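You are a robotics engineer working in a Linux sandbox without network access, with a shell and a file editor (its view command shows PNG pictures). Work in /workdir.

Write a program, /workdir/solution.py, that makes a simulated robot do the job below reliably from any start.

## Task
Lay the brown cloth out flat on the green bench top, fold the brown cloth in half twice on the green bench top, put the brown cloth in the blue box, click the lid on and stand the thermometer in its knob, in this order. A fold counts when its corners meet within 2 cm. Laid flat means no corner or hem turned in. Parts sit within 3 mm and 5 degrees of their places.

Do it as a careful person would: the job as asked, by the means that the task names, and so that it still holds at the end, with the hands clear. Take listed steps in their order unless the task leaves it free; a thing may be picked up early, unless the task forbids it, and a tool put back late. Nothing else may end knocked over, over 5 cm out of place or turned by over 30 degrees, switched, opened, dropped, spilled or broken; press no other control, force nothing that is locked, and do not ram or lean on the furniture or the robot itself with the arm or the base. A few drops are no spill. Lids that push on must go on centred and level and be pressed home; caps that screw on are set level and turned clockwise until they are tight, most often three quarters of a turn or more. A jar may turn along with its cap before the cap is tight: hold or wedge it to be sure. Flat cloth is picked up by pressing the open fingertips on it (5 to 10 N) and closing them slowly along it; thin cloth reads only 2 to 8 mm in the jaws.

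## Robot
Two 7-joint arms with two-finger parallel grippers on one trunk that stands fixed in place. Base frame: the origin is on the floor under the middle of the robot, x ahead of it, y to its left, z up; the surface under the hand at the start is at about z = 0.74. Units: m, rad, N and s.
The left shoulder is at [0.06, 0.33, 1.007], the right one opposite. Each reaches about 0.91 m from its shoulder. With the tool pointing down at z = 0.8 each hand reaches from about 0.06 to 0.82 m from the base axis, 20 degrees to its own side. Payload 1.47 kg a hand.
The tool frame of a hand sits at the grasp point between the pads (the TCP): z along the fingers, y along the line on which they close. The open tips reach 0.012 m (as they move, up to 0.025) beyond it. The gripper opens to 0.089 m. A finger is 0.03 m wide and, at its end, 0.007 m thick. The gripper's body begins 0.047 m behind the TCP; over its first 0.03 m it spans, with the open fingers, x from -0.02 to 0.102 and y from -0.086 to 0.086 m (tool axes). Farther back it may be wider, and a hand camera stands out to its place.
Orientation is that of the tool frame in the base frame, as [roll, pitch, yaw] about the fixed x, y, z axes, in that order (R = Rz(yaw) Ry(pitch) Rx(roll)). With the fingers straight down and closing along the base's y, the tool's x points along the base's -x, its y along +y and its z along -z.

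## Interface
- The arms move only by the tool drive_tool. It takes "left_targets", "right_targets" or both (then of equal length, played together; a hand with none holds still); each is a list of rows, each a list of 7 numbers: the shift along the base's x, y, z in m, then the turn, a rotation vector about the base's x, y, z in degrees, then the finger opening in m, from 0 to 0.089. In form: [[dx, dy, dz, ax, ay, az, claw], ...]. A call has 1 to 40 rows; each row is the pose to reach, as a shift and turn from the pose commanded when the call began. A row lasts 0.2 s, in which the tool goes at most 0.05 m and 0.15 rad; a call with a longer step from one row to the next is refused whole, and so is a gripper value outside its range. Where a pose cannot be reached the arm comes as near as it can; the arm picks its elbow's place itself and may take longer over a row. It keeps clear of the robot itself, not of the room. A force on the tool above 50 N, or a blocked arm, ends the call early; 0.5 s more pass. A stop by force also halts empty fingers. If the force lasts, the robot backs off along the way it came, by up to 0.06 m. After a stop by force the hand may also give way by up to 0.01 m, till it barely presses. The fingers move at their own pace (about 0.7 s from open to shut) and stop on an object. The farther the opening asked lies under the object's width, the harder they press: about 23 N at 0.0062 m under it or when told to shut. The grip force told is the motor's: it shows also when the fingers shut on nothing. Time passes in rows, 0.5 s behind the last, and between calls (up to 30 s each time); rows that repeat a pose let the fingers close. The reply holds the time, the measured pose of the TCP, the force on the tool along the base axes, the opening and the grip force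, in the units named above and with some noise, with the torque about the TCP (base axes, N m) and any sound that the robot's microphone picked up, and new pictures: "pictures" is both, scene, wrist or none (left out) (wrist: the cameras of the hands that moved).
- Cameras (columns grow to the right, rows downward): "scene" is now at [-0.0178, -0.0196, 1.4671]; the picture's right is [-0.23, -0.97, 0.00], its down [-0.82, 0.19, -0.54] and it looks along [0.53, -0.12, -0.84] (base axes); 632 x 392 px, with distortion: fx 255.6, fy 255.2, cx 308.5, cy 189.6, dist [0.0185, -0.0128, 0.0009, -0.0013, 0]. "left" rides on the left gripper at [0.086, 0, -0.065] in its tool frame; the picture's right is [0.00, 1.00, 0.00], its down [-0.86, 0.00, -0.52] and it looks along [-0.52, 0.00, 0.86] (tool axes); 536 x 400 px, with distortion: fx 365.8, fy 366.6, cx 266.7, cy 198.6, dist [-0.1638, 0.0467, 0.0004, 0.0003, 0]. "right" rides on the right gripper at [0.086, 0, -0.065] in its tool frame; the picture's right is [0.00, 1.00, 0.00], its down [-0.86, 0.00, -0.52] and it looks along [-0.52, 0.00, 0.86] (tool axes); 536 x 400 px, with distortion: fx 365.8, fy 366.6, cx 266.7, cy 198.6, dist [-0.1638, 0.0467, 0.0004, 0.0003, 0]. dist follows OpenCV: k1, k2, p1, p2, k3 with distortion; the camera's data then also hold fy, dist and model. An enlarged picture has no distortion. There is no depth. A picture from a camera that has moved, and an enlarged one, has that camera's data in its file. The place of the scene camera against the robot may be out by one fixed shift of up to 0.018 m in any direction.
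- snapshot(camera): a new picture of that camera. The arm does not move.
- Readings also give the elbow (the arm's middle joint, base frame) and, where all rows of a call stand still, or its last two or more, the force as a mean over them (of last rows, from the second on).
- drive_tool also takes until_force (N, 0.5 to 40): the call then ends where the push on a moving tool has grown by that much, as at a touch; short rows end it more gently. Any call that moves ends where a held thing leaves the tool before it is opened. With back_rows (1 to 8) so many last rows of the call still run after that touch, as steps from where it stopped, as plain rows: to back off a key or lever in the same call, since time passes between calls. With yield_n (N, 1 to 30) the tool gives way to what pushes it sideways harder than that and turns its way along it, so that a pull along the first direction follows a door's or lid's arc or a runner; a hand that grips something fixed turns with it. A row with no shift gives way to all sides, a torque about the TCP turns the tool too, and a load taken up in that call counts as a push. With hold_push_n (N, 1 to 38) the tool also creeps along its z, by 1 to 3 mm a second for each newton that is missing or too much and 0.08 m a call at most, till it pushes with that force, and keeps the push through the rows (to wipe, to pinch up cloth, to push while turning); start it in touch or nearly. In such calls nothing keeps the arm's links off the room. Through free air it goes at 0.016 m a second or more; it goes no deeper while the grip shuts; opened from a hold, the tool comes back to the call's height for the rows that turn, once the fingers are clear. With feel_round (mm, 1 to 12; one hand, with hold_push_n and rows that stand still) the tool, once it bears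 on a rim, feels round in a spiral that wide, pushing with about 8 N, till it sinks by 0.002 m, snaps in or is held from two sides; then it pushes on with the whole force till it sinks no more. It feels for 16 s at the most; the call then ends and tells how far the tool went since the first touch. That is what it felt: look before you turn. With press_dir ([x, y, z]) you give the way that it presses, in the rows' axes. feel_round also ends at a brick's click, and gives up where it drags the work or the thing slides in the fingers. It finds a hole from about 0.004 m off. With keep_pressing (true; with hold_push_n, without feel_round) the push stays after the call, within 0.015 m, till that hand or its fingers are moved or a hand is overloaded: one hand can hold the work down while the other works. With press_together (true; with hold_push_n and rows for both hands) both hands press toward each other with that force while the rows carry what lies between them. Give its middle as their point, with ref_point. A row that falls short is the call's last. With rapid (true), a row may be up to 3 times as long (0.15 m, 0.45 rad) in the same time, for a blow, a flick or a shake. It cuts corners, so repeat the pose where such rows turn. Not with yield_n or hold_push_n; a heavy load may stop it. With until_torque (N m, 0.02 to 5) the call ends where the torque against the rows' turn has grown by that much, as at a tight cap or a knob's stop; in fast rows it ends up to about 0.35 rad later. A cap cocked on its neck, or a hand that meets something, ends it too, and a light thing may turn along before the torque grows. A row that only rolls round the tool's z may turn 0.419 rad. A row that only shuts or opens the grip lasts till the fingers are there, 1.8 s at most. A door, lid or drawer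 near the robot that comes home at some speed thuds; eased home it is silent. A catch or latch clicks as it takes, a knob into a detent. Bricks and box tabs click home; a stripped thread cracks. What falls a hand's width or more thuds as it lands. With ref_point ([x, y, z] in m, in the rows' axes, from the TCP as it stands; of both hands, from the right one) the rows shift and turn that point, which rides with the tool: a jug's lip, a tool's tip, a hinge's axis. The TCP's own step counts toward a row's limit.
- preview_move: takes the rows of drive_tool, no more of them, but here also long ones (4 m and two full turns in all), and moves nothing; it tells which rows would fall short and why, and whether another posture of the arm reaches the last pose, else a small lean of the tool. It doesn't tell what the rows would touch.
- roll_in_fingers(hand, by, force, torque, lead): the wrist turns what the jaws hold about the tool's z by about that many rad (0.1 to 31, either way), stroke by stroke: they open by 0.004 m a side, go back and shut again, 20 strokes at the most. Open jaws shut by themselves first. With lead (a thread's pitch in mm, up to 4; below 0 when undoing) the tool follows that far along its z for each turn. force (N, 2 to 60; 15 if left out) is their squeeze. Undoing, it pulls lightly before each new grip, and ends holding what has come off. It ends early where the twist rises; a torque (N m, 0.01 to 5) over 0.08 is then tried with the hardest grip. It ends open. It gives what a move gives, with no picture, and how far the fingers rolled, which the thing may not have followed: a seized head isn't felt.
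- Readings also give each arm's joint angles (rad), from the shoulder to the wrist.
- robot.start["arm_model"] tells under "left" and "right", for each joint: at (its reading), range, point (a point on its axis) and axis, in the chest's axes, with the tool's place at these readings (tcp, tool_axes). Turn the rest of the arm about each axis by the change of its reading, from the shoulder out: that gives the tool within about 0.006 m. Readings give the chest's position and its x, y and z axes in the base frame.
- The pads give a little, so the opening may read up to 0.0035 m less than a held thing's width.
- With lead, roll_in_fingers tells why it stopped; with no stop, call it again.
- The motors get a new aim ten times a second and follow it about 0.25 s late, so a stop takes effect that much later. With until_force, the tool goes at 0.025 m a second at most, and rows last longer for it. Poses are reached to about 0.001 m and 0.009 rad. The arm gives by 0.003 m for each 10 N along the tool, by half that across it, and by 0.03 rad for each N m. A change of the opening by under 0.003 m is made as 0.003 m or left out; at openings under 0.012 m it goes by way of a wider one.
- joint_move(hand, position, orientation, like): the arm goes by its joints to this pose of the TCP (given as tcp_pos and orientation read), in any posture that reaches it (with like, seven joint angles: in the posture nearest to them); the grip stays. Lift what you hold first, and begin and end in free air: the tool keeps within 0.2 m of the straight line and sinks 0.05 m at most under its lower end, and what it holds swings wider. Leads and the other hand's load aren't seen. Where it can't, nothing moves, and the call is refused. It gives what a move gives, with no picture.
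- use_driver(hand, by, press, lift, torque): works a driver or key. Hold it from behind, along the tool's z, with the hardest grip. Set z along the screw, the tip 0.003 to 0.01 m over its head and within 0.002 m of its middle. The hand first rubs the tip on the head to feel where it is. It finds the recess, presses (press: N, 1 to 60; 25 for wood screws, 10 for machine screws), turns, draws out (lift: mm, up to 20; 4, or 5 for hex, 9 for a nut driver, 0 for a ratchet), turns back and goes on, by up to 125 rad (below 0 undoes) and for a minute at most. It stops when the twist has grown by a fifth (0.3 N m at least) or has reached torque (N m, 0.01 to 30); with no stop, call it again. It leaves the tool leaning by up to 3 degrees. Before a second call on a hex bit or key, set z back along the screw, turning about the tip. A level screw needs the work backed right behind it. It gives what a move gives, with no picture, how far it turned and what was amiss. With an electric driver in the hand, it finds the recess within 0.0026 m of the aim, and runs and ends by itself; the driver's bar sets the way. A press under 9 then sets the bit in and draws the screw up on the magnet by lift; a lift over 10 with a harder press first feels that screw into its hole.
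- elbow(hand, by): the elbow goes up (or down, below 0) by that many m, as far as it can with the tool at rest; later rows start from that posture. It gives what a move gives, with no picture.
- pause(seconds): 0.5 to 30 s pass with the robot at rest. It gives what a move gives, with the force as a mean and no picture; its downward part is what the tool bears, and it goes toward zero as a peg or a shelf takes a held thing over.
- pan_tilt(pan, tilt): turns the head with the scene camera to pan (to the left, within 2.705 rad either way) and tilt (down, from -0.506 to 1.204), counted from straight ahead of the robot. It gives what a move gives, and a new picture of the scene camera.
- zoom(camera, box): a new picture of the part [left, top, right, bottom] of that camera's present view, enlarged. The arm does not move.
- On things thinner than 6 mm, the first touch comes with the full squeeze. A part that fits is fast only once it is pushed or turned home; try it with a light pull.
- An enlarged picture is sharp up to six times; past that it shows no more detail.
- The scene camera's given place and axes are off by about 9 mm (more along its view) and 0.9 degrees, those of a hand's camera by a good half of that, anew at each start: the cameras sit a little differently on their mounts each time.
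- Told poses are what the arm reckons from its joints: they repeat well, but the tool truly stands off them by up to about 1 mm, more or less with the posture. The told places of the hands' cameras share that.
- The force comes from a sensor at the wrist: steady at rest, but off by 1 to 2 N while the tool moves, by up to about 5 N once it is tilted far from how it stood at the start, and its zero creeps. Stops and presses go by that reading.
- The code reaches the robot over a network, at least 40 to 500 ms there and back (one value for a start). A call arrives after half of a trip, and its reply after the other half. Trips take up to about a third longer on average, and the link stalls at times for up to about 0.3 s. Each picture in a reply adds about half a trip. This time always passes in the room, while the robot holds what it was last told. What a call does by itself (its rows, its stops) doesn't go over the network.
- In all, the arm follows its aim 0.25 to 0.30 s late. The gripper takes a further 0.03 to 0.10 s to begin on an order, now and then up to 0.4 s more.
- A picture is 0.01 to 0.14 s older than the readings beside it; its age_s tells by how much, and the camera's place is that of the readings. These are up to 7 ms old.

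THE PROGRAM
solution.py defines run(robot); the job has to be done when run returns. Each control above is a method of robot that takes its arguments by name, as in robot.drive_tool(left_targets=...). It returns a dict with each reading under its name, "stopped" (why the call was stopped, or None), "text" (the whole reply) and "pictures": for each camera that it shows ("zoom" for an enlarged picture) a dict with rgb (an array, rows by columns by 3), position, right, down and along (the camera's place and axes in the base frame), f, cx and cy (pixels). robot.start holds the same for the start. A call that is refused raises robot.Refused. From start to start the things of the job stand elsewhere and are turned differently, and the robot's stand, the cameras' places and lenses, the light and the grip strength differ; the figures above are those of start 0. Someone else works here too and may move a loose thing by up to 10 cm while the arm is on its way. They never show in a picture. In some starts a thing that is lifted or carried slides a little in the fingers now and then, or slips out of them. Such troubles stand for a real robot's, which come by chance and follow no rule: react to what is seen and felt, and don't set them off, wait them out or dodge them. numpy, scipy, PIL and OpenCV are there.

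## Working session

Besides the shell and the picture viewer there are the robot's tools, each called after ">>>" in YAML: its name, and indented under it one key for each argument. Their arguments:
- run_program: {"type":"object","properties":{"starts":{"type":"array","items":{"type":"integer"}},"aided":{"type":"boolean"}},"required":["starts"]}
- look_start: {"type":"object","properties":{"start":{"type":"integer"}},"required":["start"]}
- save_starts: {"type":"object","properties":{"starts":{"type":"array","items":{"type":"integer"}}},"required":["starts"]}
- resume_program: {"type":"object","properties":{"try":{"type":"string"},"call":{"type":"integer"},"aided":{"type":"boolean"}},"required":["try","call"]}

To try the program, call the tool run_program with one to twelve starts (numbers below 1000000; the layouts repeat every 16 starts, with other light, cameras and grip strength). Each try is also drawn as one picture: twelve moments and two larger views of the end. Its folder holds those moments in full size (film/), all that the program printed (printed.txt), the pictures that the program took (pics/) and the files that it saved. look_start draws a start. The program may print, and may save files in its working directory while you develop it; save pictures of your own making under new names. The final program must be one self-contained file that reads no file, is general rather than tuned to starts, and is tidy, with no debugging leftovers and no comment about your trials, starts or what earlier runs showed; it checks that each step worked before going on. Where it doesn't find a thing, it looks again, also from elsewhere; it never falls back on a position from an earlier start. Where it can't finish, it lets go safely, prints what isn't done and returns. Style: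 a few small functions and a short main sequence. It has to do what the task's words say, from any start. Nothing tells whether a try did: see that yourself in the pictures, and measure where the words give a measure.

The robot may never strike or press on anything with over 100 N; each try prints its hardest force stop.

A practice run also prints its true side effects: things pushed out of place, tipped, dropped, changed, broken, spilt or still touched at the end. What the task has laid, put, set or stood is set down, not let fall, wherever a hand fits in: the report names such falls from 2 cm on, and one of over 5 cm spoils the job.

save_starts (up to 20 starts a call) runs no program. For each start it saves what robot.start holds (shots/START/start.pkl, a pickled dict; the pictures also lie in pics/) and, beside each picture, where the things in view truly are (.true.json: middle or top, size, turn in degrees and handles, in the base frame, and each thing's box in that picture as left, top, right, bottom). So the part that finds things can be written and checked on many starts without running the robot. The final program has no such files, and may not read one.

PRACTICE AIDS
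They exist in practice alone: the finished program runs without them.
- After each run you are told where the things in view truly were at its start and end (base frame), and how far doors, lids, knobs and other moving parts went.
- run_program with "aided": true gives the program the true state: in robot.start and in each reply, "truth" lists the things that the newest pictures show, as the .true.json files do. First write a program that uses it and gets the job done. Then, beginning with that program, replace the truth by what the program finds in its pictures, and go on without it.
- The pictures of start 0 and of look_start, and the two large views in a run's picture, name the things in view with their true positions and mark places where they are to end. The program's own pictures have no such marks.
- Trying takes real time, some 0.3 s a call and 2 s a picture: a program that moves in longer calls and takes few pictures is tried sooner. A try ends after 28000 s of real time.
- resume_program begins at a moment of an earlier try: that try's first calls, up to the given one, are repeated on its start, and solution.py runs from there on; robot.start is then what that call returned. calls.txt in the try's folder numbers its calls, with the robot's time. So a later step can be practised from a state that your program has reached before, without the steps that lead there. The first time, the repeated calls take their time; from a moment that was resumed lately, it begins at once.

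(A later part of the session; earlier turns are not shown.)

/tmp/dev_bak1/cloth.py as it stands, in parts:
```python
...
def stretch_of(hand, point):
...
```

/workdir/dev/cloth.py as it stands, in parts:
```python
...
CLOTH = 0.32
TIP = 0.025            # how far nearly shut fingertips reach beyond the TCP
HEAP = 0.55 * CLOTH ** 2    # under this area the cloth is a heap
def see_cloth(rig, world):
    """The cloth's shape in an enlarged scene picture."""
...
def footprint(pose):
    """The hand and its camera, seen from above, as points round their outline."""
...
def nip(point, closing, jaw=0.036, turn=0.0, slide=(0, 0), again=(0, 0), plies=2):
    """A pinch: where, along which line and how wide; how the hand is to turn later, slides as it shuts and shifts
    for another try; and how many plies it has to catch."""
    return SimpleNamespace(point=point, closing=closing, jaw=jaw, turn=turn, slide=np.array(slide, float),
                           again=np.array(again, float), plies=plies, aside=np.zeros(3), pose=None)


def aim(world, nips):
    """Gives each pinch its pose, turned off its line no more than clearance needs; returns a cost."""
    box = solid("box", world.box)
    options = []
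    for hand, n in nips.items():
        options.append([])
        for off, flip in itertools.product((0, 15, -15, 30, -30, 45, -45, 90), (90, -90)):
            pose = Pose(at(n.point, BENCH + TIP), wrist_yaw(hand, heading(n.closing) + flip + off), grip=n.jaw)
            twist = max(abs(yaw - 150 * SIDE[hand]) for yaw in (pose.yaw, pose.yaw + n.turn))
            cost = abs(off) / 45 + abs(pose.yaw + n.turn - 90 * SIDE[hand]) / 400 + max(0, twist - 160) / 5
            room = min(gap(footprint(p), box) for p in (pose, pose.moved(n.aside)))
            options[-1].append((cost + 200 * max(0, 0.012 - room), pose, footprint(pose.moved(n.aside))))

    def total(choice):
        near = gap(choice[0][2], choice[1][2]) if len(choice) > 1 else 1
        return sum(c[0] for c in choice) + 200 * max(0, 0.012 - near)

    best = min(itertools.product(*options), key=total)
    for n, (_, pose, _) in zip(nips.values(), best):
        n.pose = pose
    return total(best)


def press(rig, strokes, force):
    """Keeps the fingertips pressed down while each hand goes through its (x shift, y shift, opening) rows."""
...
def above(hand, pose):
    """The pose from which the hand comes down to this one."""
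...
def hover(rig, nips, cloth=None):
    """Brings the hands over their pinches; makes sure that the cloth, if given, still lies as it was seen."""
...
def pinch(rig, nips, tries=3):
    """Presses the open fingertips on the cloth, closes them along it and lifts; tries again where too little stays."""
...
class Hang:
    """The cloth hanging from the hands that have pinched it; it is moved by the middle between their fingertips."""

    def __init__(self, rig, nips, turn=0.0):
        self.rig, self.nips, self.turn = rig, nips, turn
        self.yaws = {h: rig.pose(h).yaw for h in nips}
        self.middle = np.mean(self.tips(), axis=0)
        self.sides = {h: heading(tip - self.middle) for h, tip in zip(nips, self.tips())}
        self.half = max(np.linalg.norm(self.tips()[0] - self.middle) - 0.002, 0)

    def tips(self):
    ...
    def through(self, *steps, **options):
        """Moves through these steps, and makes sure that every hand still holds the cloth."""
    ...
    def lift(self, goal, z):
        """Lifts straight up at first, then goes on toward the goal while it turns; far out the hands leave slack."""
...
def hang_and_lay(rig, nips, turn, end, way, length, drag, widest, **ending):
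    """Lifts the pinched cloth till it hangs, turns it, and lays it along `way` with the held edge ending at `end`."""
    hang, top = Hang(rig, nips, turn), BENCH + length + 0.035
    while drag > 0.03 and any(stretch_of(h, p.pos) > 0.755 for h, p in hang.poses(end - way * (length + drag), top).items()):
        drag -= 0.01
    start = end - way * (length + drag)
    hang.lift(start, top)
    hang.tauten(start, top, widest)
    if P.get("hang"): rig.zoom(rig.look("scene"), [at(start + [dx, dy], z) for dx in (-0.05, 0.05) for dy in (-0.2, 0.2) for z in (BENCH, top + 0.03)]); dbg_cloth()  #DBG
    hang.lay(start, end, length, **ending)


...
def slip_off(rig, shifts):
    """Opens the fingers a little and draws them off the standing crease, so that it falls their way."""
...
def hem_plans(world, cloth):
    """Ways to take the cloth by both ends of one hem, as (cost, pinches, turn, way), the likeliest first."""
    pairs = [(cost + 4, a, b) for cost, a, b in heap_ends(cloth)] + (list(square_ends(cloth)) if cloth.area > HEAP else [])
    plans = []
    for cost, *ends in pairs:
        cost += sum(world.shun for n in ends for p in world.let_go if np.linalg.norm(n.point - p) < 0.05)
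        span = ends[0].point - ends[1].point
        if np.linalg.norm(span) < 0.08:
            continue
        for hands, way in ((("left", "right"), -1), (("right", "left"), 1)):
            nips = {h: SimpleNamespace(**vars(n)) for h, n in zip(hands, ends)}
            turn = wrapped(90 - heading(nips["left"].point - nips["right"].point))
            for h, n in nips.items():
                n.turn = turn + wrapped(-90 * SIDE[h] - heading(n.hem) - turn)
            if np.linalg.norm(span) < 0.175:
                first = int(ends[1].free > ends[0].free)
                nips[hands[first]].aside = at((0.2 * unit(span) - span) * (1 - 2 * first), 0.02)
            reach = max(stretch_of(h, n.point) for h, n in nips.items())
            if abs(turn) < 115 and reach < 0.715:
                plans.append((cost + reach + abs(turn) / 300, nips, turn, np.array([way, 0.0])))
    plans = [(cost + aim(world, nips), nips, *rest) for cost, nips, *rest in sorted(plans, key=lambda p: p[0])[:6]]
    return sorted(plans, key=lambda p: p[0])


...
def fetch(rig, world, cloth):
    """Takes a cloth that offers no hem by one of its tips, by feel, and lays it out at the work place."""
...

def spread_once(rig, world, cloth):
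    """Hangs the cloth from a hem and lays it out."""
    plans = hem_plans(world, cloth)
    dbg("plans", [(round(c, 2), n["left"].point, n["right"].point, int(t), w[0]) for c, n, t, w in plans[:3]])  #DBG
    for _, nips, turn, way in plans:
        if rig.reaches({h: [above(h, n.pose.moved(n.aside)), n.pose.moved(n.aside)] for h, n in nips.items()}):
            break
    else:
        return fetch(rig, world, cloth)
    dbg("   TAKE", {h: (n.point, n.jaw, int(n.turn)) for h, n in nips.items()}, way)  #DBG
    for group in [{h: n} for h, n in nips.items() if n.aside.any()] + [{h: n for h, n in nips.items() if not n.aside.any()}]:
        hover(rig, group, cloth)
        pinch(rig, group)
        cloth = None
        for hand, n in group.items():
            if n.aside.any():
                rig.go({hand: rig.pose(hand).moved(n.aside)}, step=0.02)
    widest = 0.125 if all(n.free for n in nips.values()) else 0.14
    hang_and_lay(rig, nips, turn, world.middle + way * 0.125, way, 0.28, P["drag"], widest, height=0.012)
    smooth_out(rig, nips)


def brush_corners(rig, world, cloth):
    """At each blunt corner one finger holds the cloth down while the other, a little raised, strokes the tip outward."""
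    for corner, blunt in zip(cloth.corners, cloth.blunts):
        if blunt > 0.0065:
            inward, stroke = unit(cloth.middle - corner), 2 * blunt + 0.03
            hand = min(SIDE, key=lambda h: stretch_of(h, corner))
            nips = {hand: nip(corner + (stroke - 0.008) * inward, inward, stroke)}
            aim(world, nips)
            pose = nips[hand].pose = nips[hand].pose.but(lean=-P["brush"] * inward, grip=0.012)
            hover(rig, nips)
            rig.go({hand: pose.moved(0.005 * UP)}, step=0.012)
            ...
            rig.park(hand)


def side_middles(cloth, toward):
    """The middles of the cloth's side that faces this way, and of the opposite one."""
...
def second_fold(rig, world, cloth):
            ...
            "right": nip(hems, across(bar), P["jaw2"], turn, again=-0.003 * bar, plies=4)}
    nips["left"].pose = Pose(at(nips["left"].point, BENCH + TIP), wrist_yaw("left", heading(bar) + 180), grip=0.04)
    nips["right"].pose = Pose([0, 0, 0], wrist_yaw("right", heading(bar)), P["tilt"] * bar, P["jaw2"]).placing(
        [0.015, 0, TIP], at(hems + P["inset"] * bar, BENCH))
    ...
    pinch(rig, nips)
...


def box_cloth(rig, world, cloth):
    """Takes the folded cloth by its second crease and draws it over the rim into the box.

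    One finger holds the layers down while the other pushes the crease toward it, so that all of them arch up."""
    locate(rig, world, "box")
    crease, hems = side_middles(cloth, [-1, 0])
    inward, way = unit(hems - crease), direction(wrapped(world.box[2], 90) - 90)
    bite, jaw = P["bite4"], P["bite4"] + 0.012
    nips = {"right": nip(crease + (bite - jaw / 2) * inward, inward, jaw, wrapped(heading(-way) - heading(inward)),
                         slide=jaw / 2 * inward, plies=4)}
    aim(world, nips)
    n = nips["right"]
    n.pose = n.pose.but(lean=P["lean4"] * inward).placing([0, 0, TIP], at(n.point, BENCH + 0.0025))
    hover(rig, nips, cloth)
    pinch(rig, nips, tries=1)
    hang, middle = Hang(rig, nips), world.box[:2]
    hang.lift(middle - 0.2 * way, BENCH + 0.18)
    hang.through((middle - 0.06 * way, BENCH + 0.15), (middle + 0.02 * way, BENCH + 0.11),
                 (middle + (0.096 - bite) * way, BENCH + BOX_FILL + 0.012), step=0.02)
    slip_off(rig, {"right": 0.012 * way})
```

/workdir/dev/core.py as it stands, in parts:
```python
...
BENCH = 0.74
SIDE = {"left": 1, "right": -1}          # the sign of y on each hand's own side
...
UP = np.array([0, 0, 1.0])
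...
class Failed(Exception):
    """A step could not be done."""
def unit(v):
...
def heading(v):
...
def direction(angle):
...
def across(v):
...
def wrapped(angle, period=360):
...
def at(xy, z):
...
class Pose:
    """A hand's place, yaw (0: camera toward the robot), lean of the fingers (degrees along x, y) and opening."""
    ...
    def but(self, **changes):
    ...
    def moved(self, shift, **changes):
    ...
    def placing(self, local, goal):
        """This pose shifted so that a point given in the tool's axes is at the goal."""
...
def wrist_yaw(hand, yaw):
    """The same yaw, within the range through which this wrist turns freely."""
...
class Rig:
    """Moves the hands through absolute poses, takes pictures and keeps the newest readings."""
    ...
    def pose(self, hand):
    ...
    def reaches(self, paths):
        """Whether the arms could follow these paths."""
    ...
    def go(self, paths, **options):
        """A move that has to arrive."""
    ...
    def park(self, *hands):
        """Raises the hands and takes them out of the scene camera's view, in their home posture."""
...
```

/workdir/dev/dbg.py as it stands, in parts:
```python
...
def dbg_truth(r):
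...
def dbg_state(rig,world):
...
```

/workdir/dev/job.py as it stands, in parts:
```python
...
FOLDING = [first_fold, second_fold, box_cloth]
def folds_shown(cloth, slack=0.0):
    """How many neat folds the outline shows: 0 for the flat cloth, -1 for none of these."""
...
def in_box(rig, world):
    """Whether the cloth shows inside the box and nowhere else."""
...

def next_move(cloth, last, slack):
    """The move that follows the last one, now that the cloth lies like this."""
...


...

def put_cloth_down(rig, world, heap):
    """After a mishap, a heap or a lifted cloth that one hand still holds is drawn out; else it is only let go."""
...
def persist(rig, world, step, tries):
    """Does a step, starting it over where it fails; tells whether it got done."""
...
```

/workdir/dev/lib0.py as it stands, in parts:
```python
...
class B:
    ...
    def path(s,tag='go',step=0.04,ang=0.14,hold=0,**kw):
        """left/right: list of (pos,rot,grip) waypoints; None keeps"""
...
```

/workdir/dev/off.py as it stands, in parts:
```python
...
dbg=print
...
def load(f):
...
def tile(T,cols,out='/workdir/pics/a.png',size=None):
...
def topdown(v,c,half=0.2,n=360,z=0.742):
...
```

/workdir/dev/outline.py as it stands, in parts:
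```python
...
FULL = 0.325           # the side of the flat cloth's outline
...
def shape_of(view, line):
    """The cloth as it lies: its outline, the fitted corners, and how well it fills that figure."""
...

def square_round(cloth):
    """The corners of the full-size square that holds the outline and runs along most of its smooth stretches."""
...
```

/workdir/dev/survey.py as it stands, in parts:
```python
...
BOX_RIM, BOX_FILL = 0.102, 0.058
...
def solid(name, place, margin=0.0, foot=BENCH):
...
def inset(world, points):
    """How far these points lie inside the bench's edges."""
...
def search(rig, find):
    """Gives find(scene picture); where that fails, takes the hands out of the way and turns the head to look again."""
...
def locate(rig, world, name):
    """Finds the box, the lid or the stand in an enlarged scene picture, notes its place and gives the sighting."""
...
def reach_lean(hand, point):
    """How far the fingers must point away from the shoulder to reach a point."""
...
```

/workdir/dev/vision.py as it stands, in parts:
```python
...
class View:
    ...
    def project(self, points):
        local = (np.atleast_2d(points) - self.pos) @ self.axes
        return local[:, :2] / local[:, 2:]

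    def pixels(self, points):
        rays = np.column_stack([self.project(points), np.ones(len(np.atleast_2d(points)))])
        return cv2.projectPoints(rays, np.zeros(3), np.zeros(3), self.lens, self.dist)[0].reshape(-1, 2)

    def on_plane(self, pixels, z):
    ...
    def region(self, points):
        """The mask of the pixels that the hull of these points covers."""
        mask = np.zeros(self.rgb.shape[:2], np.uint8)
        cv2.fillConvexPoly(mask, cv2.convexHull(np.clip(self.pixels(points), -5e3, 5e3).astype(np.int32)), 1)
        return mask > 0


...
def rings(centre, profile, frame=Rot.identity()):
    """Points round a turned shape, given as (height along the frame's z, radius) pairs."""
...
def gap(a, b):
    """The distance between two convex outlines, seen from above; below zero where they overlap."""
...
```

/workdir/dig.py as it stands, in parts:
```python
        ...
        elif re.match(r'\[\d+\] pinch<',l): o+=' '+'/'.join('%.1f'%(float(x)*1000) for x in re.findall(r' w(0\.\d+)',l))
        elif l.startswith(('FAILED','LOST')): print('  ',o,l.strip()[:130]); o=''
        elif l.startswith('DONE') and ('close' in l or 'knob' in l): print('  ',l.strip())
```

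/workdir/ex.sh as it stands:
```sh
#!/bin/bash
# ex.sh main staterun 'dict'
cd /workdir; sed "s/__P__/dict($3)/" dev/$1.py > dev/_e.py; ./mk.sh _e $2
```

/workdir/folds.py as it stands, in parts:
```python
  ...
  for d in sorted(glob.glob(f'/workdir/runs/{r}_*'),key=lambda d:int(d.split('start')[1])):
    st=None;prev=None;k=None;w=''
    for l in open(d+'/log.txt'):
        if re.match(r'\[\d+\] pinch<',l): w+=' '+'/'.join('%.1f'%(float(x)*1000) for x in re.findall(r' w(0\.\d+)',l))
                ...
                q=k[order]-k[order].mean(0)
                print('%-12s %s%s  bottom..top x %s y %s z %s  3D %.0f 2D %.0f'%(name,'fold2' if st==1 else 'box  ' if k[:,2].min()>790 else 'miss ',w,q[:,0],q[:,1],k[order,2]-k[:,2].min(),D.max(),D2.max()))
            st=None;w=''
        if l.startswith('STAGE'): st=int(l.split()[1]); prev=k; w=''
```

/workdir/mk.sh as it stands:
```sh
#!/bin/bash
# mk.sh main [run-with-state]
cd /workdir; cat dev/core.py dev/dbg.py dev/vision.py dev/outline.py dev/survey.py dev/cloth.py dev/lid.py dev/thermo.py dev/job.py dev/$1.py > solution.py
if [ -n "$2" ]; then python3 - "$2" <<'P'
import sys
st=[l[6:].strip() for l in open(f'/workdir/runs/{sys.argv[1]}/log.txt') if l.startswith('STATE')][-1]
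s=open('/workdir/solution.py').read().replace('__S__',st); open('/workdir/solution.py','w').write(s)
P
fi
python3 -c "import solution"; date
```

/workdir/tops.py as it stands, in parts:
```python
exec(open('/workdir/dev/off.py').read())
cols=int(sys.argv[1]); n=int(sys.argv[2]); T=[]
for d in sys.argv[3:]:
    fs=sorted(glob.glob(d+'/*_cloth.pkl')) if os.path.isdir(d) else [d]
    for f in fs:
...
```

View /workdir/pics/a.png

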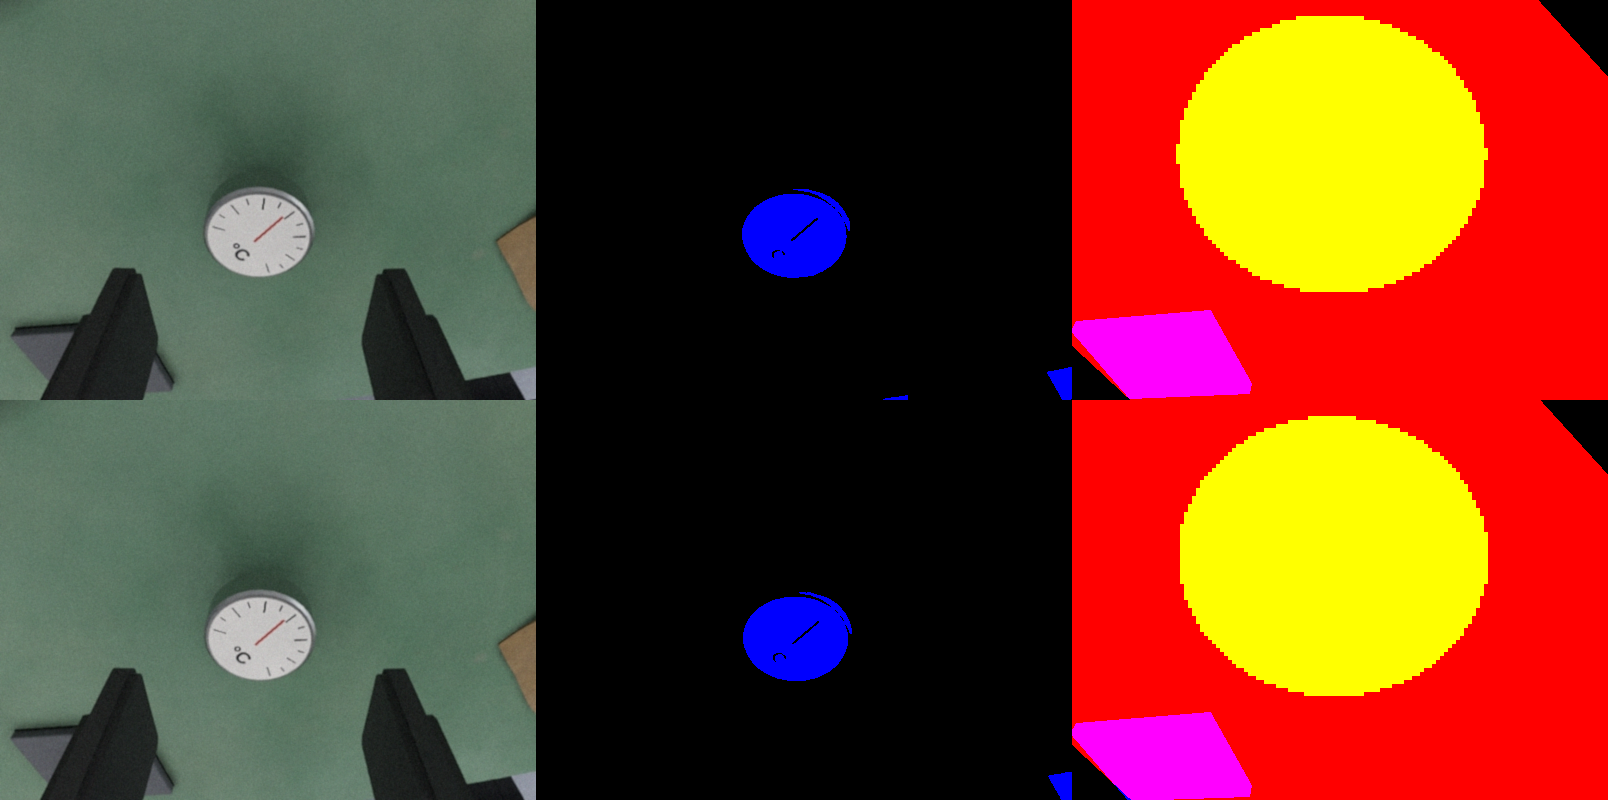

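```bash
cd /workdir && cp -r dev /tmp/dev_bak5 && python3 - <<'E'
import re
def sub(f,a,b):
    s=open(f).read(); assert s.count(a)==1,(f,a,s.count(a)); open(f,'w').write(s.replace(a,b))
V='dev/vision.py'
sub(V,'''        return local[:, :2] / local[:, 2:]

    def pixels(self, points):
        rays = np.column_stack([self.project(points), np.ones(len(np.atleast_2d(points)))])
        return cv2.projectPoints(rays, np.zeros(3), np.zeros(3), self.lens, self.dist)[0].reshape(-1, 2)
''','''        return local[:, :2] / np.maximum(local[:, 2:], 0.01)

    def through_lens(self, flat):
        rays = np.column_stack([np.clip(flat, -1.4, 1.4), np.ones(len(flat))])
        return cv2.projectPoints(rays, np.zeros(3), np.zeros(3), self.lens, self.dist)[0].reshape(-1, 2)

    def pixels(self, points):
        return self.through_lens(self.project(points))
''')
sub(V,'''        mask = np.zeros(self.rgb.shape[:2], np.uint8)
        cv2.fillConvexPoly(mask, cv2.convexHull(np.clip(self.pixels(points), -5e3, 5e3).astype(np.int32)), 1)
        return mask > 0
''','''        hull = cv2.convexHull(np.float32(self.project(points)))[:, 0]
        rim = self.through_lens(np.linspace(hull, np.roll(hull, -1, 0), 100, axis=1).reshape(-1, 2))
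        return cv2.fillPoly(np.zeros(self.rgb.shape[:2], np.uint8), [rim.round().astype(np.int32)], 1) > 0
''')
C='dev/cloth.py'
sub(C,'plies=plies, aside=np.zeros(3), pose=None)\n','''plies=plies, aside=np.zeros(2), pose=None)


def waiting(pose, lean):
    """The pose in which a hand that has pinched leans out of the other one's way."""
    return pose.but(lean=lean, grip=0.0).placing([0, 0, TIP], pose.point([0, 0, TIP]) + 0.025 * UP) if lean.any() else pose
''')
sub(C,'''for p in (pose, pose.moved(n.aside)))
            options[-1].append((cost + 200 * max(0, 0.012 - room), pose, footprint(pose.moved(n.aside))))''','''for p in (pose, waiting(pose, n.aside)))
            options[-1].append((cost + 200 * max(0, 0.012 - room), pose, footprint(waiting(pose, n.aside))))''')
sub(C,'''        self.half = max(np.linalg.norm(self.tips()[0] - self.middle) - 0.002, 0)''','''        self.half = max(np.linalg.norm(self.tips()[0] - self.middle) - 0.002, apart)''')
sub(C,'def __init__(self, rig, nips, turn=0.0):','def __init__(self, rig, nips, turn=0.0, apart=0.0):')
sub(C,'hang, top = Hang(rig, nips, turn), BENCH','hang, top = Hang(rig, nips, turn, 0.09 * (widest > 0)), BENCH')
sub(C,'''        if np.linalg.norm(span) < 0.08:
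            continue''','''        if np.linalg.norm(span) < 0.09:
            continue''')
sub(C,'''                first = int(ends[1].free > ends[0].free)
                nips[hands[first]].aside = at((0.2 * unit(span) - span) * (1 - 2 * first), 0.02)
''','''                nips["left"].aside = 25 * unit(nips["right"].point - nips["left"].point)
''')
s=open(C).read()
a=s.index('def spread_once'); b=s.index('    widest = 0.125 if all')
s=s[:a]+'''def turns(nips):
    """The groups in which the hands pinch: together, or one after the other where they are close."""
    return [{h: n} for h, n in nips.items()] if nips["left"].aside.any() else [nips]


def can_pinch(rig, nips):
    paths = {hand: [rig.pose(hand)] for hand in nips}
    for group, (hand, n) in itertools.product(turns(nips), nips.items()):
        paths[hand] += [above(hand, n.pose), waiting(n.pose, n.aside)] if hand in group else paths[hand][-1:] * 2
    return rig.reaches({hand: path[1:] for hand, path in paths.items()})


def spread_once(rig, world, cloth):
    """Hangs the cloth from a hem and lays it out."""
    plans = hem_plans(world, cloth)
    dbg("plans", [(round(c, 2), n["left"].point, n["right"].point, int(t), w[0]) for c, n, t, w in plans[:3]])  #DBG
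    for _, nips, turn, way in plans:
        if can_pinch(rig, nips):
            break
    else:
        return fetch(rig, world, cloth)
    dbg("   TAKE", {h: (n.point, n.jaw, int(n.turn)) for h, n in nips.items()}, way)  #DBG
    for group in turns(dict(sorted(nips.items()))):
        hover(rig, group, cloth)
        pinch(rig, group)
        cloth = None
        if len(group) == 1 and "left" in group:
            rig.go({"left": waiting(rig.pose("left").moved(-0.015 * UP), nips["left"].aside)})
'''+s[b:]
s=s.replace('''    return [{h: n} for h, n in nips.items()] if nips''','''    return [{hand: nips[hand]} for hand in SIDE] if nips''').replace('turns(dict(sorted(nips.items())))','turns(nips)')
a=s.index('def brush_corners')
s=s[:a]+'''def room_for(world, cloth, way):
    """How far the cloth can go this way and stay on the bench, clear of the other things and within reach."""
    others = [(solid("box", world.box), 0.025), (solid("stand", world.stand), 0.008), (solid("lid", world.lid), 0.005),
              (rings(at(world.thermometer, 0), [(0, 0.03)]), 0.02)]

    def margins(shift):
        line, corners = cloth.line + shift, cloth.corners + shift
        return np.array([gap(line, other) - least for other, least in others]
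                        + [inset(world, line).min() - 0.005, line[:, 0].min() - 0.25]
                        + [0.745 - min(stretch_of(hand, corner) for hand in SIDE) for corner in corners])

    least = np.minimum(margins(0), 0) - 0.002
    return next((run for run in np.arange(0, 0.16, 0.005) if (margins((run + 0.005) * way) < least).any()), 0.16)


def drag_shift(world, cloth):
    """The shift that leaves most of what is missing from the square trailing behind; None if there is none."""
    square = square_round(cloth)
    rim = np.linspace(square, np.roll(square, -1, 0), 30, axis=1)
    lacks = np.array([[max(-inside(cloth, point) - 0.003, 0) for point in side] for side in rim])
    inward = np.array([across(unit(side[-1] - side[0])) for side in rim])
    options = []
    for way in direction(heading(inward[0]) + np.arange(0, 360, 45)).T:
        run = min(room_for(world, cloth, way), 0.05 + 3 * lacks[inward @ way > 0.5].max())
        undone = np.clip(run * (inward @ way)[:, None] / 2, -lacks, lacks)
        options.append(((undone * lacks).sum() * (run > 0.035), run * way))
    gain, shift = max(options, key=lambda option: option[0])
    dbg("   drag gain %.5f" % gain, shift, lacks.max(1))  #DBG
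    return shift if gain > 5e-5 else None


def drag_out(rig, world, cloth):
    """Presses on the cloth's leading edge and slides it along the bench, so that what is tucked under rolls out."""
    shift = drag_shift(world, cloth)
    point = max((cloth.middle + run * unit(shift) for run in np.arange(0, 0.25, 0.003)),
                key=lambda p: (inside(cloth, p) > 0.018) * (p - cloth.middle) @ shift)
    hand = min(SIDE, key=lambda h: stretch_of(h, point + shift))
    nips = {hand: nip(point + shift, across(shift), 0.012)}
    aim(world, nips)
    lean = max((reach_lean(hand, at(p, BENCH)) for p in (point, point + shift)), key=np.linalg.norm)
    nips[hand].pose = nips[hand].pose.but(lean=lean).placing([0, 0, TIP], at(point, BENCH + np.linalg.norm(lean) / 4000))
    hover(rig, nips, cloth)
    rig.go({hand: nips[hand].pose.moved(0.005 * UP)}, step=0.012)
    press(rig, {hand: [(*(k * shift), 0.012) for k in np.r_[[0] * 5, np.linspace(0, 1, 16), 1]]}, 5)


'''+s[a:]
s=s.replace('''    nips["left"].pose = Pose(at(nips["left"].point, BENCH + TIP), wrist_yaw("left", heading(bar) + 180), grip=0.04)
''','''    nips["left"].pose = Pose([0, 0, 0], wrist_yaw("left", heading(bar) + 180), -P["tiltl"] * bar, P["jawl"]).placing(
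        [0.015, 0, TIP], at(crease - P["insetl"] * bar, BENCH))
''')
a=s.index('def box_cloth')
s=s[:a]+'''def box_cloth(rig, world, cloth):
    """Takes the folded cloth by its second crease and draws it over the rim into the box.

    One finger holds the layers down while the other pushes the crease toward it, so that all of them arch up."""
    locate(rig, world, "box")
    crease, hems = side_middles(cloth, [-1, 0])
    inward, way, half = unit(hems - crease), direction(wrapped(world.box[2], 90) - 90), 0.08
    if P["apex"]:
        crease = max(cloth.corners, key=lambda corner: corner @ [-1, 1])
        inward, way, half = unit(cloth.middle - crease), direction(wrapped(world.box[2], 90) - 135), 0.113
    bite, jaw = P["bite4"], P["bite4"] + 0.012
    nips = {"right": nip(crease + (bite - jaw / 2) * inward, inward, jaw, wrapped(heading(-way) - heading(inward)),
                         slide=jaw / 2 * inward, plies=3)}
    aim(world, nips)
    n = nips["right"]
    n.pose = n.pose.but(lean=P["lean4"] * inward).placing([0, 0, TIP], at(n.point, BENCH + 0.0025))
    hover(rig, nips, cloth)
    pinch(rig, nips, tries=1)
    hang, middle, length = Hang(rig, nips), world.box[:2], 2 * half - bite
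    end = (middle + (half + 0.014 - bite) * way, BENCH + BOX_FILL + 0.012)
    if P["apex"] == 2:
        hang.lift(middle - 0.22 * way, BENCH + BOX_RIM + length + 0.015)
        hang.through((middle - 0.09 * way, BENCH + BOX_RIM + length + 0.015), (middle - 0.09 * way, BENCH + BOX_FILL + length + 0.005),
                     (middle - 0.04 * way, BENCH + BOX_FILL + length - 0.02), (end[0] - 0.025 * way, end[1] + 0.03), end, step=0.02)
    else:
        hang.lift(middle - (0.12 + half) * way, BENCH + length + 0.06)
        hang.through((middle - 0.06 * way, BENCH + length * 0.8 + 0.055), (middle + 0.02 * way, BENCH + 0.03 + half), end, step=0.02)
    slip_off(rig, {"right": 0.012 * way})
'''
open(C,'w').write(s)
O='dev/outline.py'
sub(O,'def square_round(cloth):','''def inside(cloth, point):
    """How far a point lies inside the cloth's outline."""
    return cv2.pointPolygonTest(np.float32(cloth.line), (float(point[0]), float(point[1])), True)


def square_round(cloth):''')
J='dev/job.py'
s=open(J).read()
a=s.index('def next_move'); b=s.index('def put_cloth_down')
s=s[:a]+'''def next_move(world, cloth, last, gained, slack):
    """The move that follows the last one, now that the cloth lies like this."""
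    shown = folds_shown(cloth, slack + 0.007 * (last is brush_corners))
    if shown >= 0 and (shown == 0 or last in FOLDING[shown - 1:shown + 1]):
        return FOLDING[shown]
    if last is brush_corners:
        return spread_once
    if cloth.area > 0.7 * CLOTH ** 2 and (gained or last is not drag_out) and drag_shift(world, cloth) is not None:
        return drag_out
    if abs(cloth.sides - FULL).max() < 0.014 and 0.0065 < cloth.blunt < 0.026 and cloth.dent < 0.8 * cloth.blunt + 0.002:
        return brush_corners
    return spread_once


def pack_cloth(rig, world, move=None):
    """Spreads the cloth, folds it twice and lays it in the box; spreads it anew where a fold doesn't come out neat."""
    area, hangs, world.let_go = 0, 0, []
    for _ in range(P["rounds"]):
        cloth = see_cloth(rig, world)
        gained, area = cloth.area > area + 0.001, cloth.area
        move = next_move(world, cloth, move, gained, 0.001 * np.clip(hangs - 4, 0, 6))
        world.shun, hangs = 0.1 if gained else 1.0, hangs + (move is spread_once)
        dbg("STAGE", FOLDING.index(move) if move in FOLDING else -1 - (move is brush_corners) - 2 * (move is drag_out), "real %d" % (_time.time() - _T0)); dbg_state(rig, world)  #DBG
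        P["pics"] = P["film"] and move in FOLDING  #DBG
        try:
            move(rig, world, cloth)
        except Failed as trouble:
            dbg("FAILED", trouble)  #DBG
            put_cloth_down(rig, world, move is spread_once and cloth.area < HEAP)
        if move is spread_once:
            world.let_go = [rig.pose(hand).pos[:2] for hand in SIDE]
        rig.park()
        if move is box_cloth and in_box(rig, world):
            return
    raise Failed("the cloth does not come out neat")


'''+s[b:]
open(J,'w').write(s)
open('dev/m3.py','w').write('''P=dict(tilt=12,inset=0.001,bite4=0.042,off=0.003,off2=0.003,jaw2=0.04,pics=False,film=True,drag=0.11,rounds=11,diag=0.037,jaw=0.036,brush=3,lean4=3,tiltl=12,insetl=0.003,jawl=0.04,apex=1)
VARIANTS=__P__
def run(robot):
    import os
    rig, world = Rig(robot), SimpleNamespace()
    dbg_truth(robot.start)
    k=int(np.asarray(robot.start['pictures']['scene']['rgb']).sum())
    m=re.search(r'start(\\d+)',os.getcwd())
    if m: k=int(m.group(1))
    for group in VARIANTS['v']: P.update(group[k%len(group)]); dbg('VARIANT',group[k%len(group)],os.getcwd(),k)
    for step,tries in [(survey, 3), (make_room, 4), (pack_cloth, 1)]:
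        if not persist(rig, world, step, tries): return
''')
E
cat > /tmp/dragplan.py <<'E'
exec(open('/workdir/dev/off.py').read())
import ast
P=dict(diag=0.037,jaw=0.036); T=[]; n=240; dbg=lambda *a:None
for d in sorted(glob.glob('runs/037_*')):
    st=[l[6:] for l in open(d+'/log.txt') if l.startswith('STATE')]
    if len(st)<3: continue
    world=SimpleNamespace(**{k:np.array(v) for k,v in ast.literal_eval(st[2])['world'].items()})
    for f in sorted(glob.glob(d+'/*_cloth.pkl'))[:6]:
        v,line,tr=load(f); c=shape_of(v,line)
        if c.area<0.7*CLOTH**2 or folds_shown(c)==0: continue
        t=_time.time(); s=drag_shift(world,c); t=_time.time()-t
        m=line.mean(0); half=0.24; im=topdown(v,m,half,n); px=lambda q:(int((half-(q[1]-m[1]))/2/half*n),int((half-(q[0]-m[0]))/2/half*n))
        cv2.polylines(im,[np.array([px(q) for q in square_round(c)])],True,(255,255,255))
        if s is not None: cv2.arrowedLine(im,px(c.middle),px(c.middle+s),(255,0,0),2)
        cv2.putText(im,'%s %s %.1fs'%(d[-7:],f[-13:-10],t),(3,12),0,0.4,(255,255,0),1); T.append(im)
tile(T,8)
E
python3 /tmp/dragplan.py
```

```text
(no output)
```

View /workdir/pics/a.png

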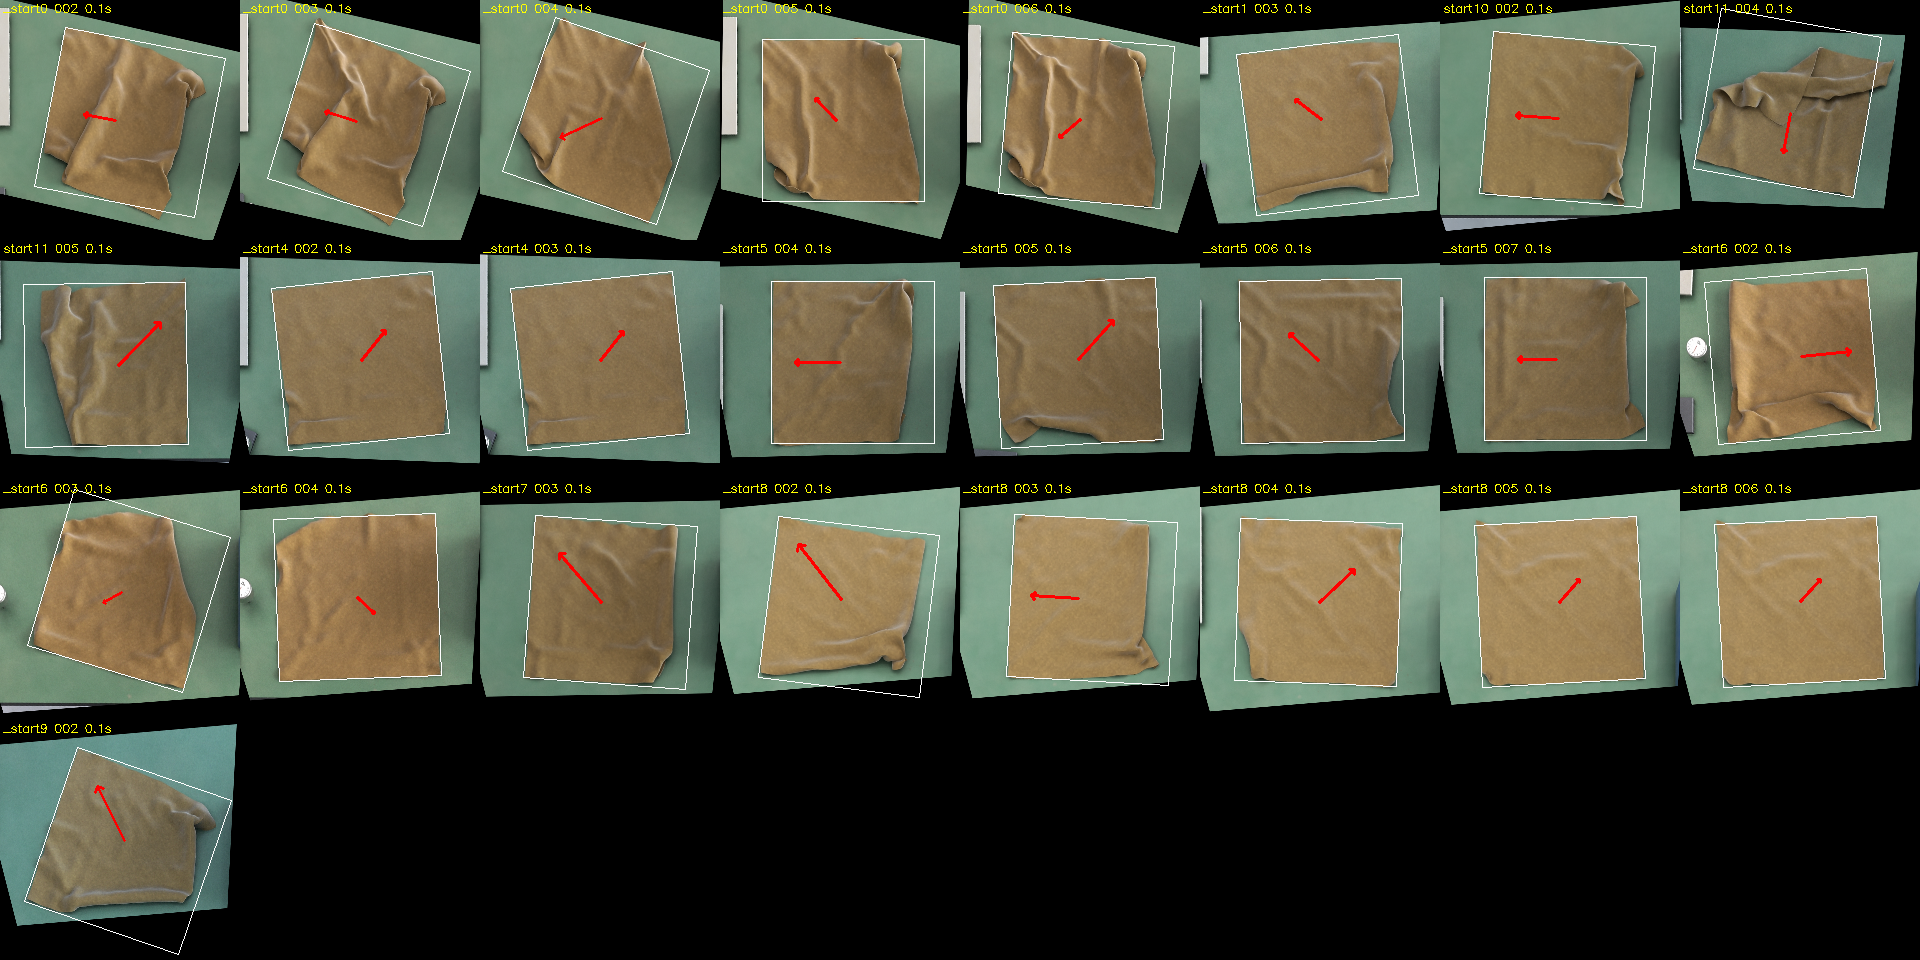

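```bash
cd /workdir && ./ex.sh m3 "" "v=[[dict(tiltl=12,insetl=0.003),dict(tiltl=0,insetl=-0.009),dict(tiltl=20,insetl=0.004)],[dict(apex=1,bite4=0.04),dict(apex=2,bite4=0.04)]]" && sed -i "s/elif l.startswith(('FAILED','LOST'))/elif l.startswith('VARIANT'): print('  ',l.strip()[:150])\n        elif l.startswith(('FAILED','LOST'))/" dig.py && sed -i "s/        if l.startswith('STAGE'): st/        if l.startswith('VARIANT'): var+=re.search(r'{.*}',l).group(0).replace(\"'\",'').replace(': ','=')\n        if l.startswith('STAGE'): st/; s/st=None;prev=None;k=None;w=''/st=None;prev=None;k=None;w='';var=''/; s/D.max(),D2.max()))/D.max(),D2.max()),var)/" folds.py
```

```text
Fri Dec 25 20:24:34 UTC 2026
```

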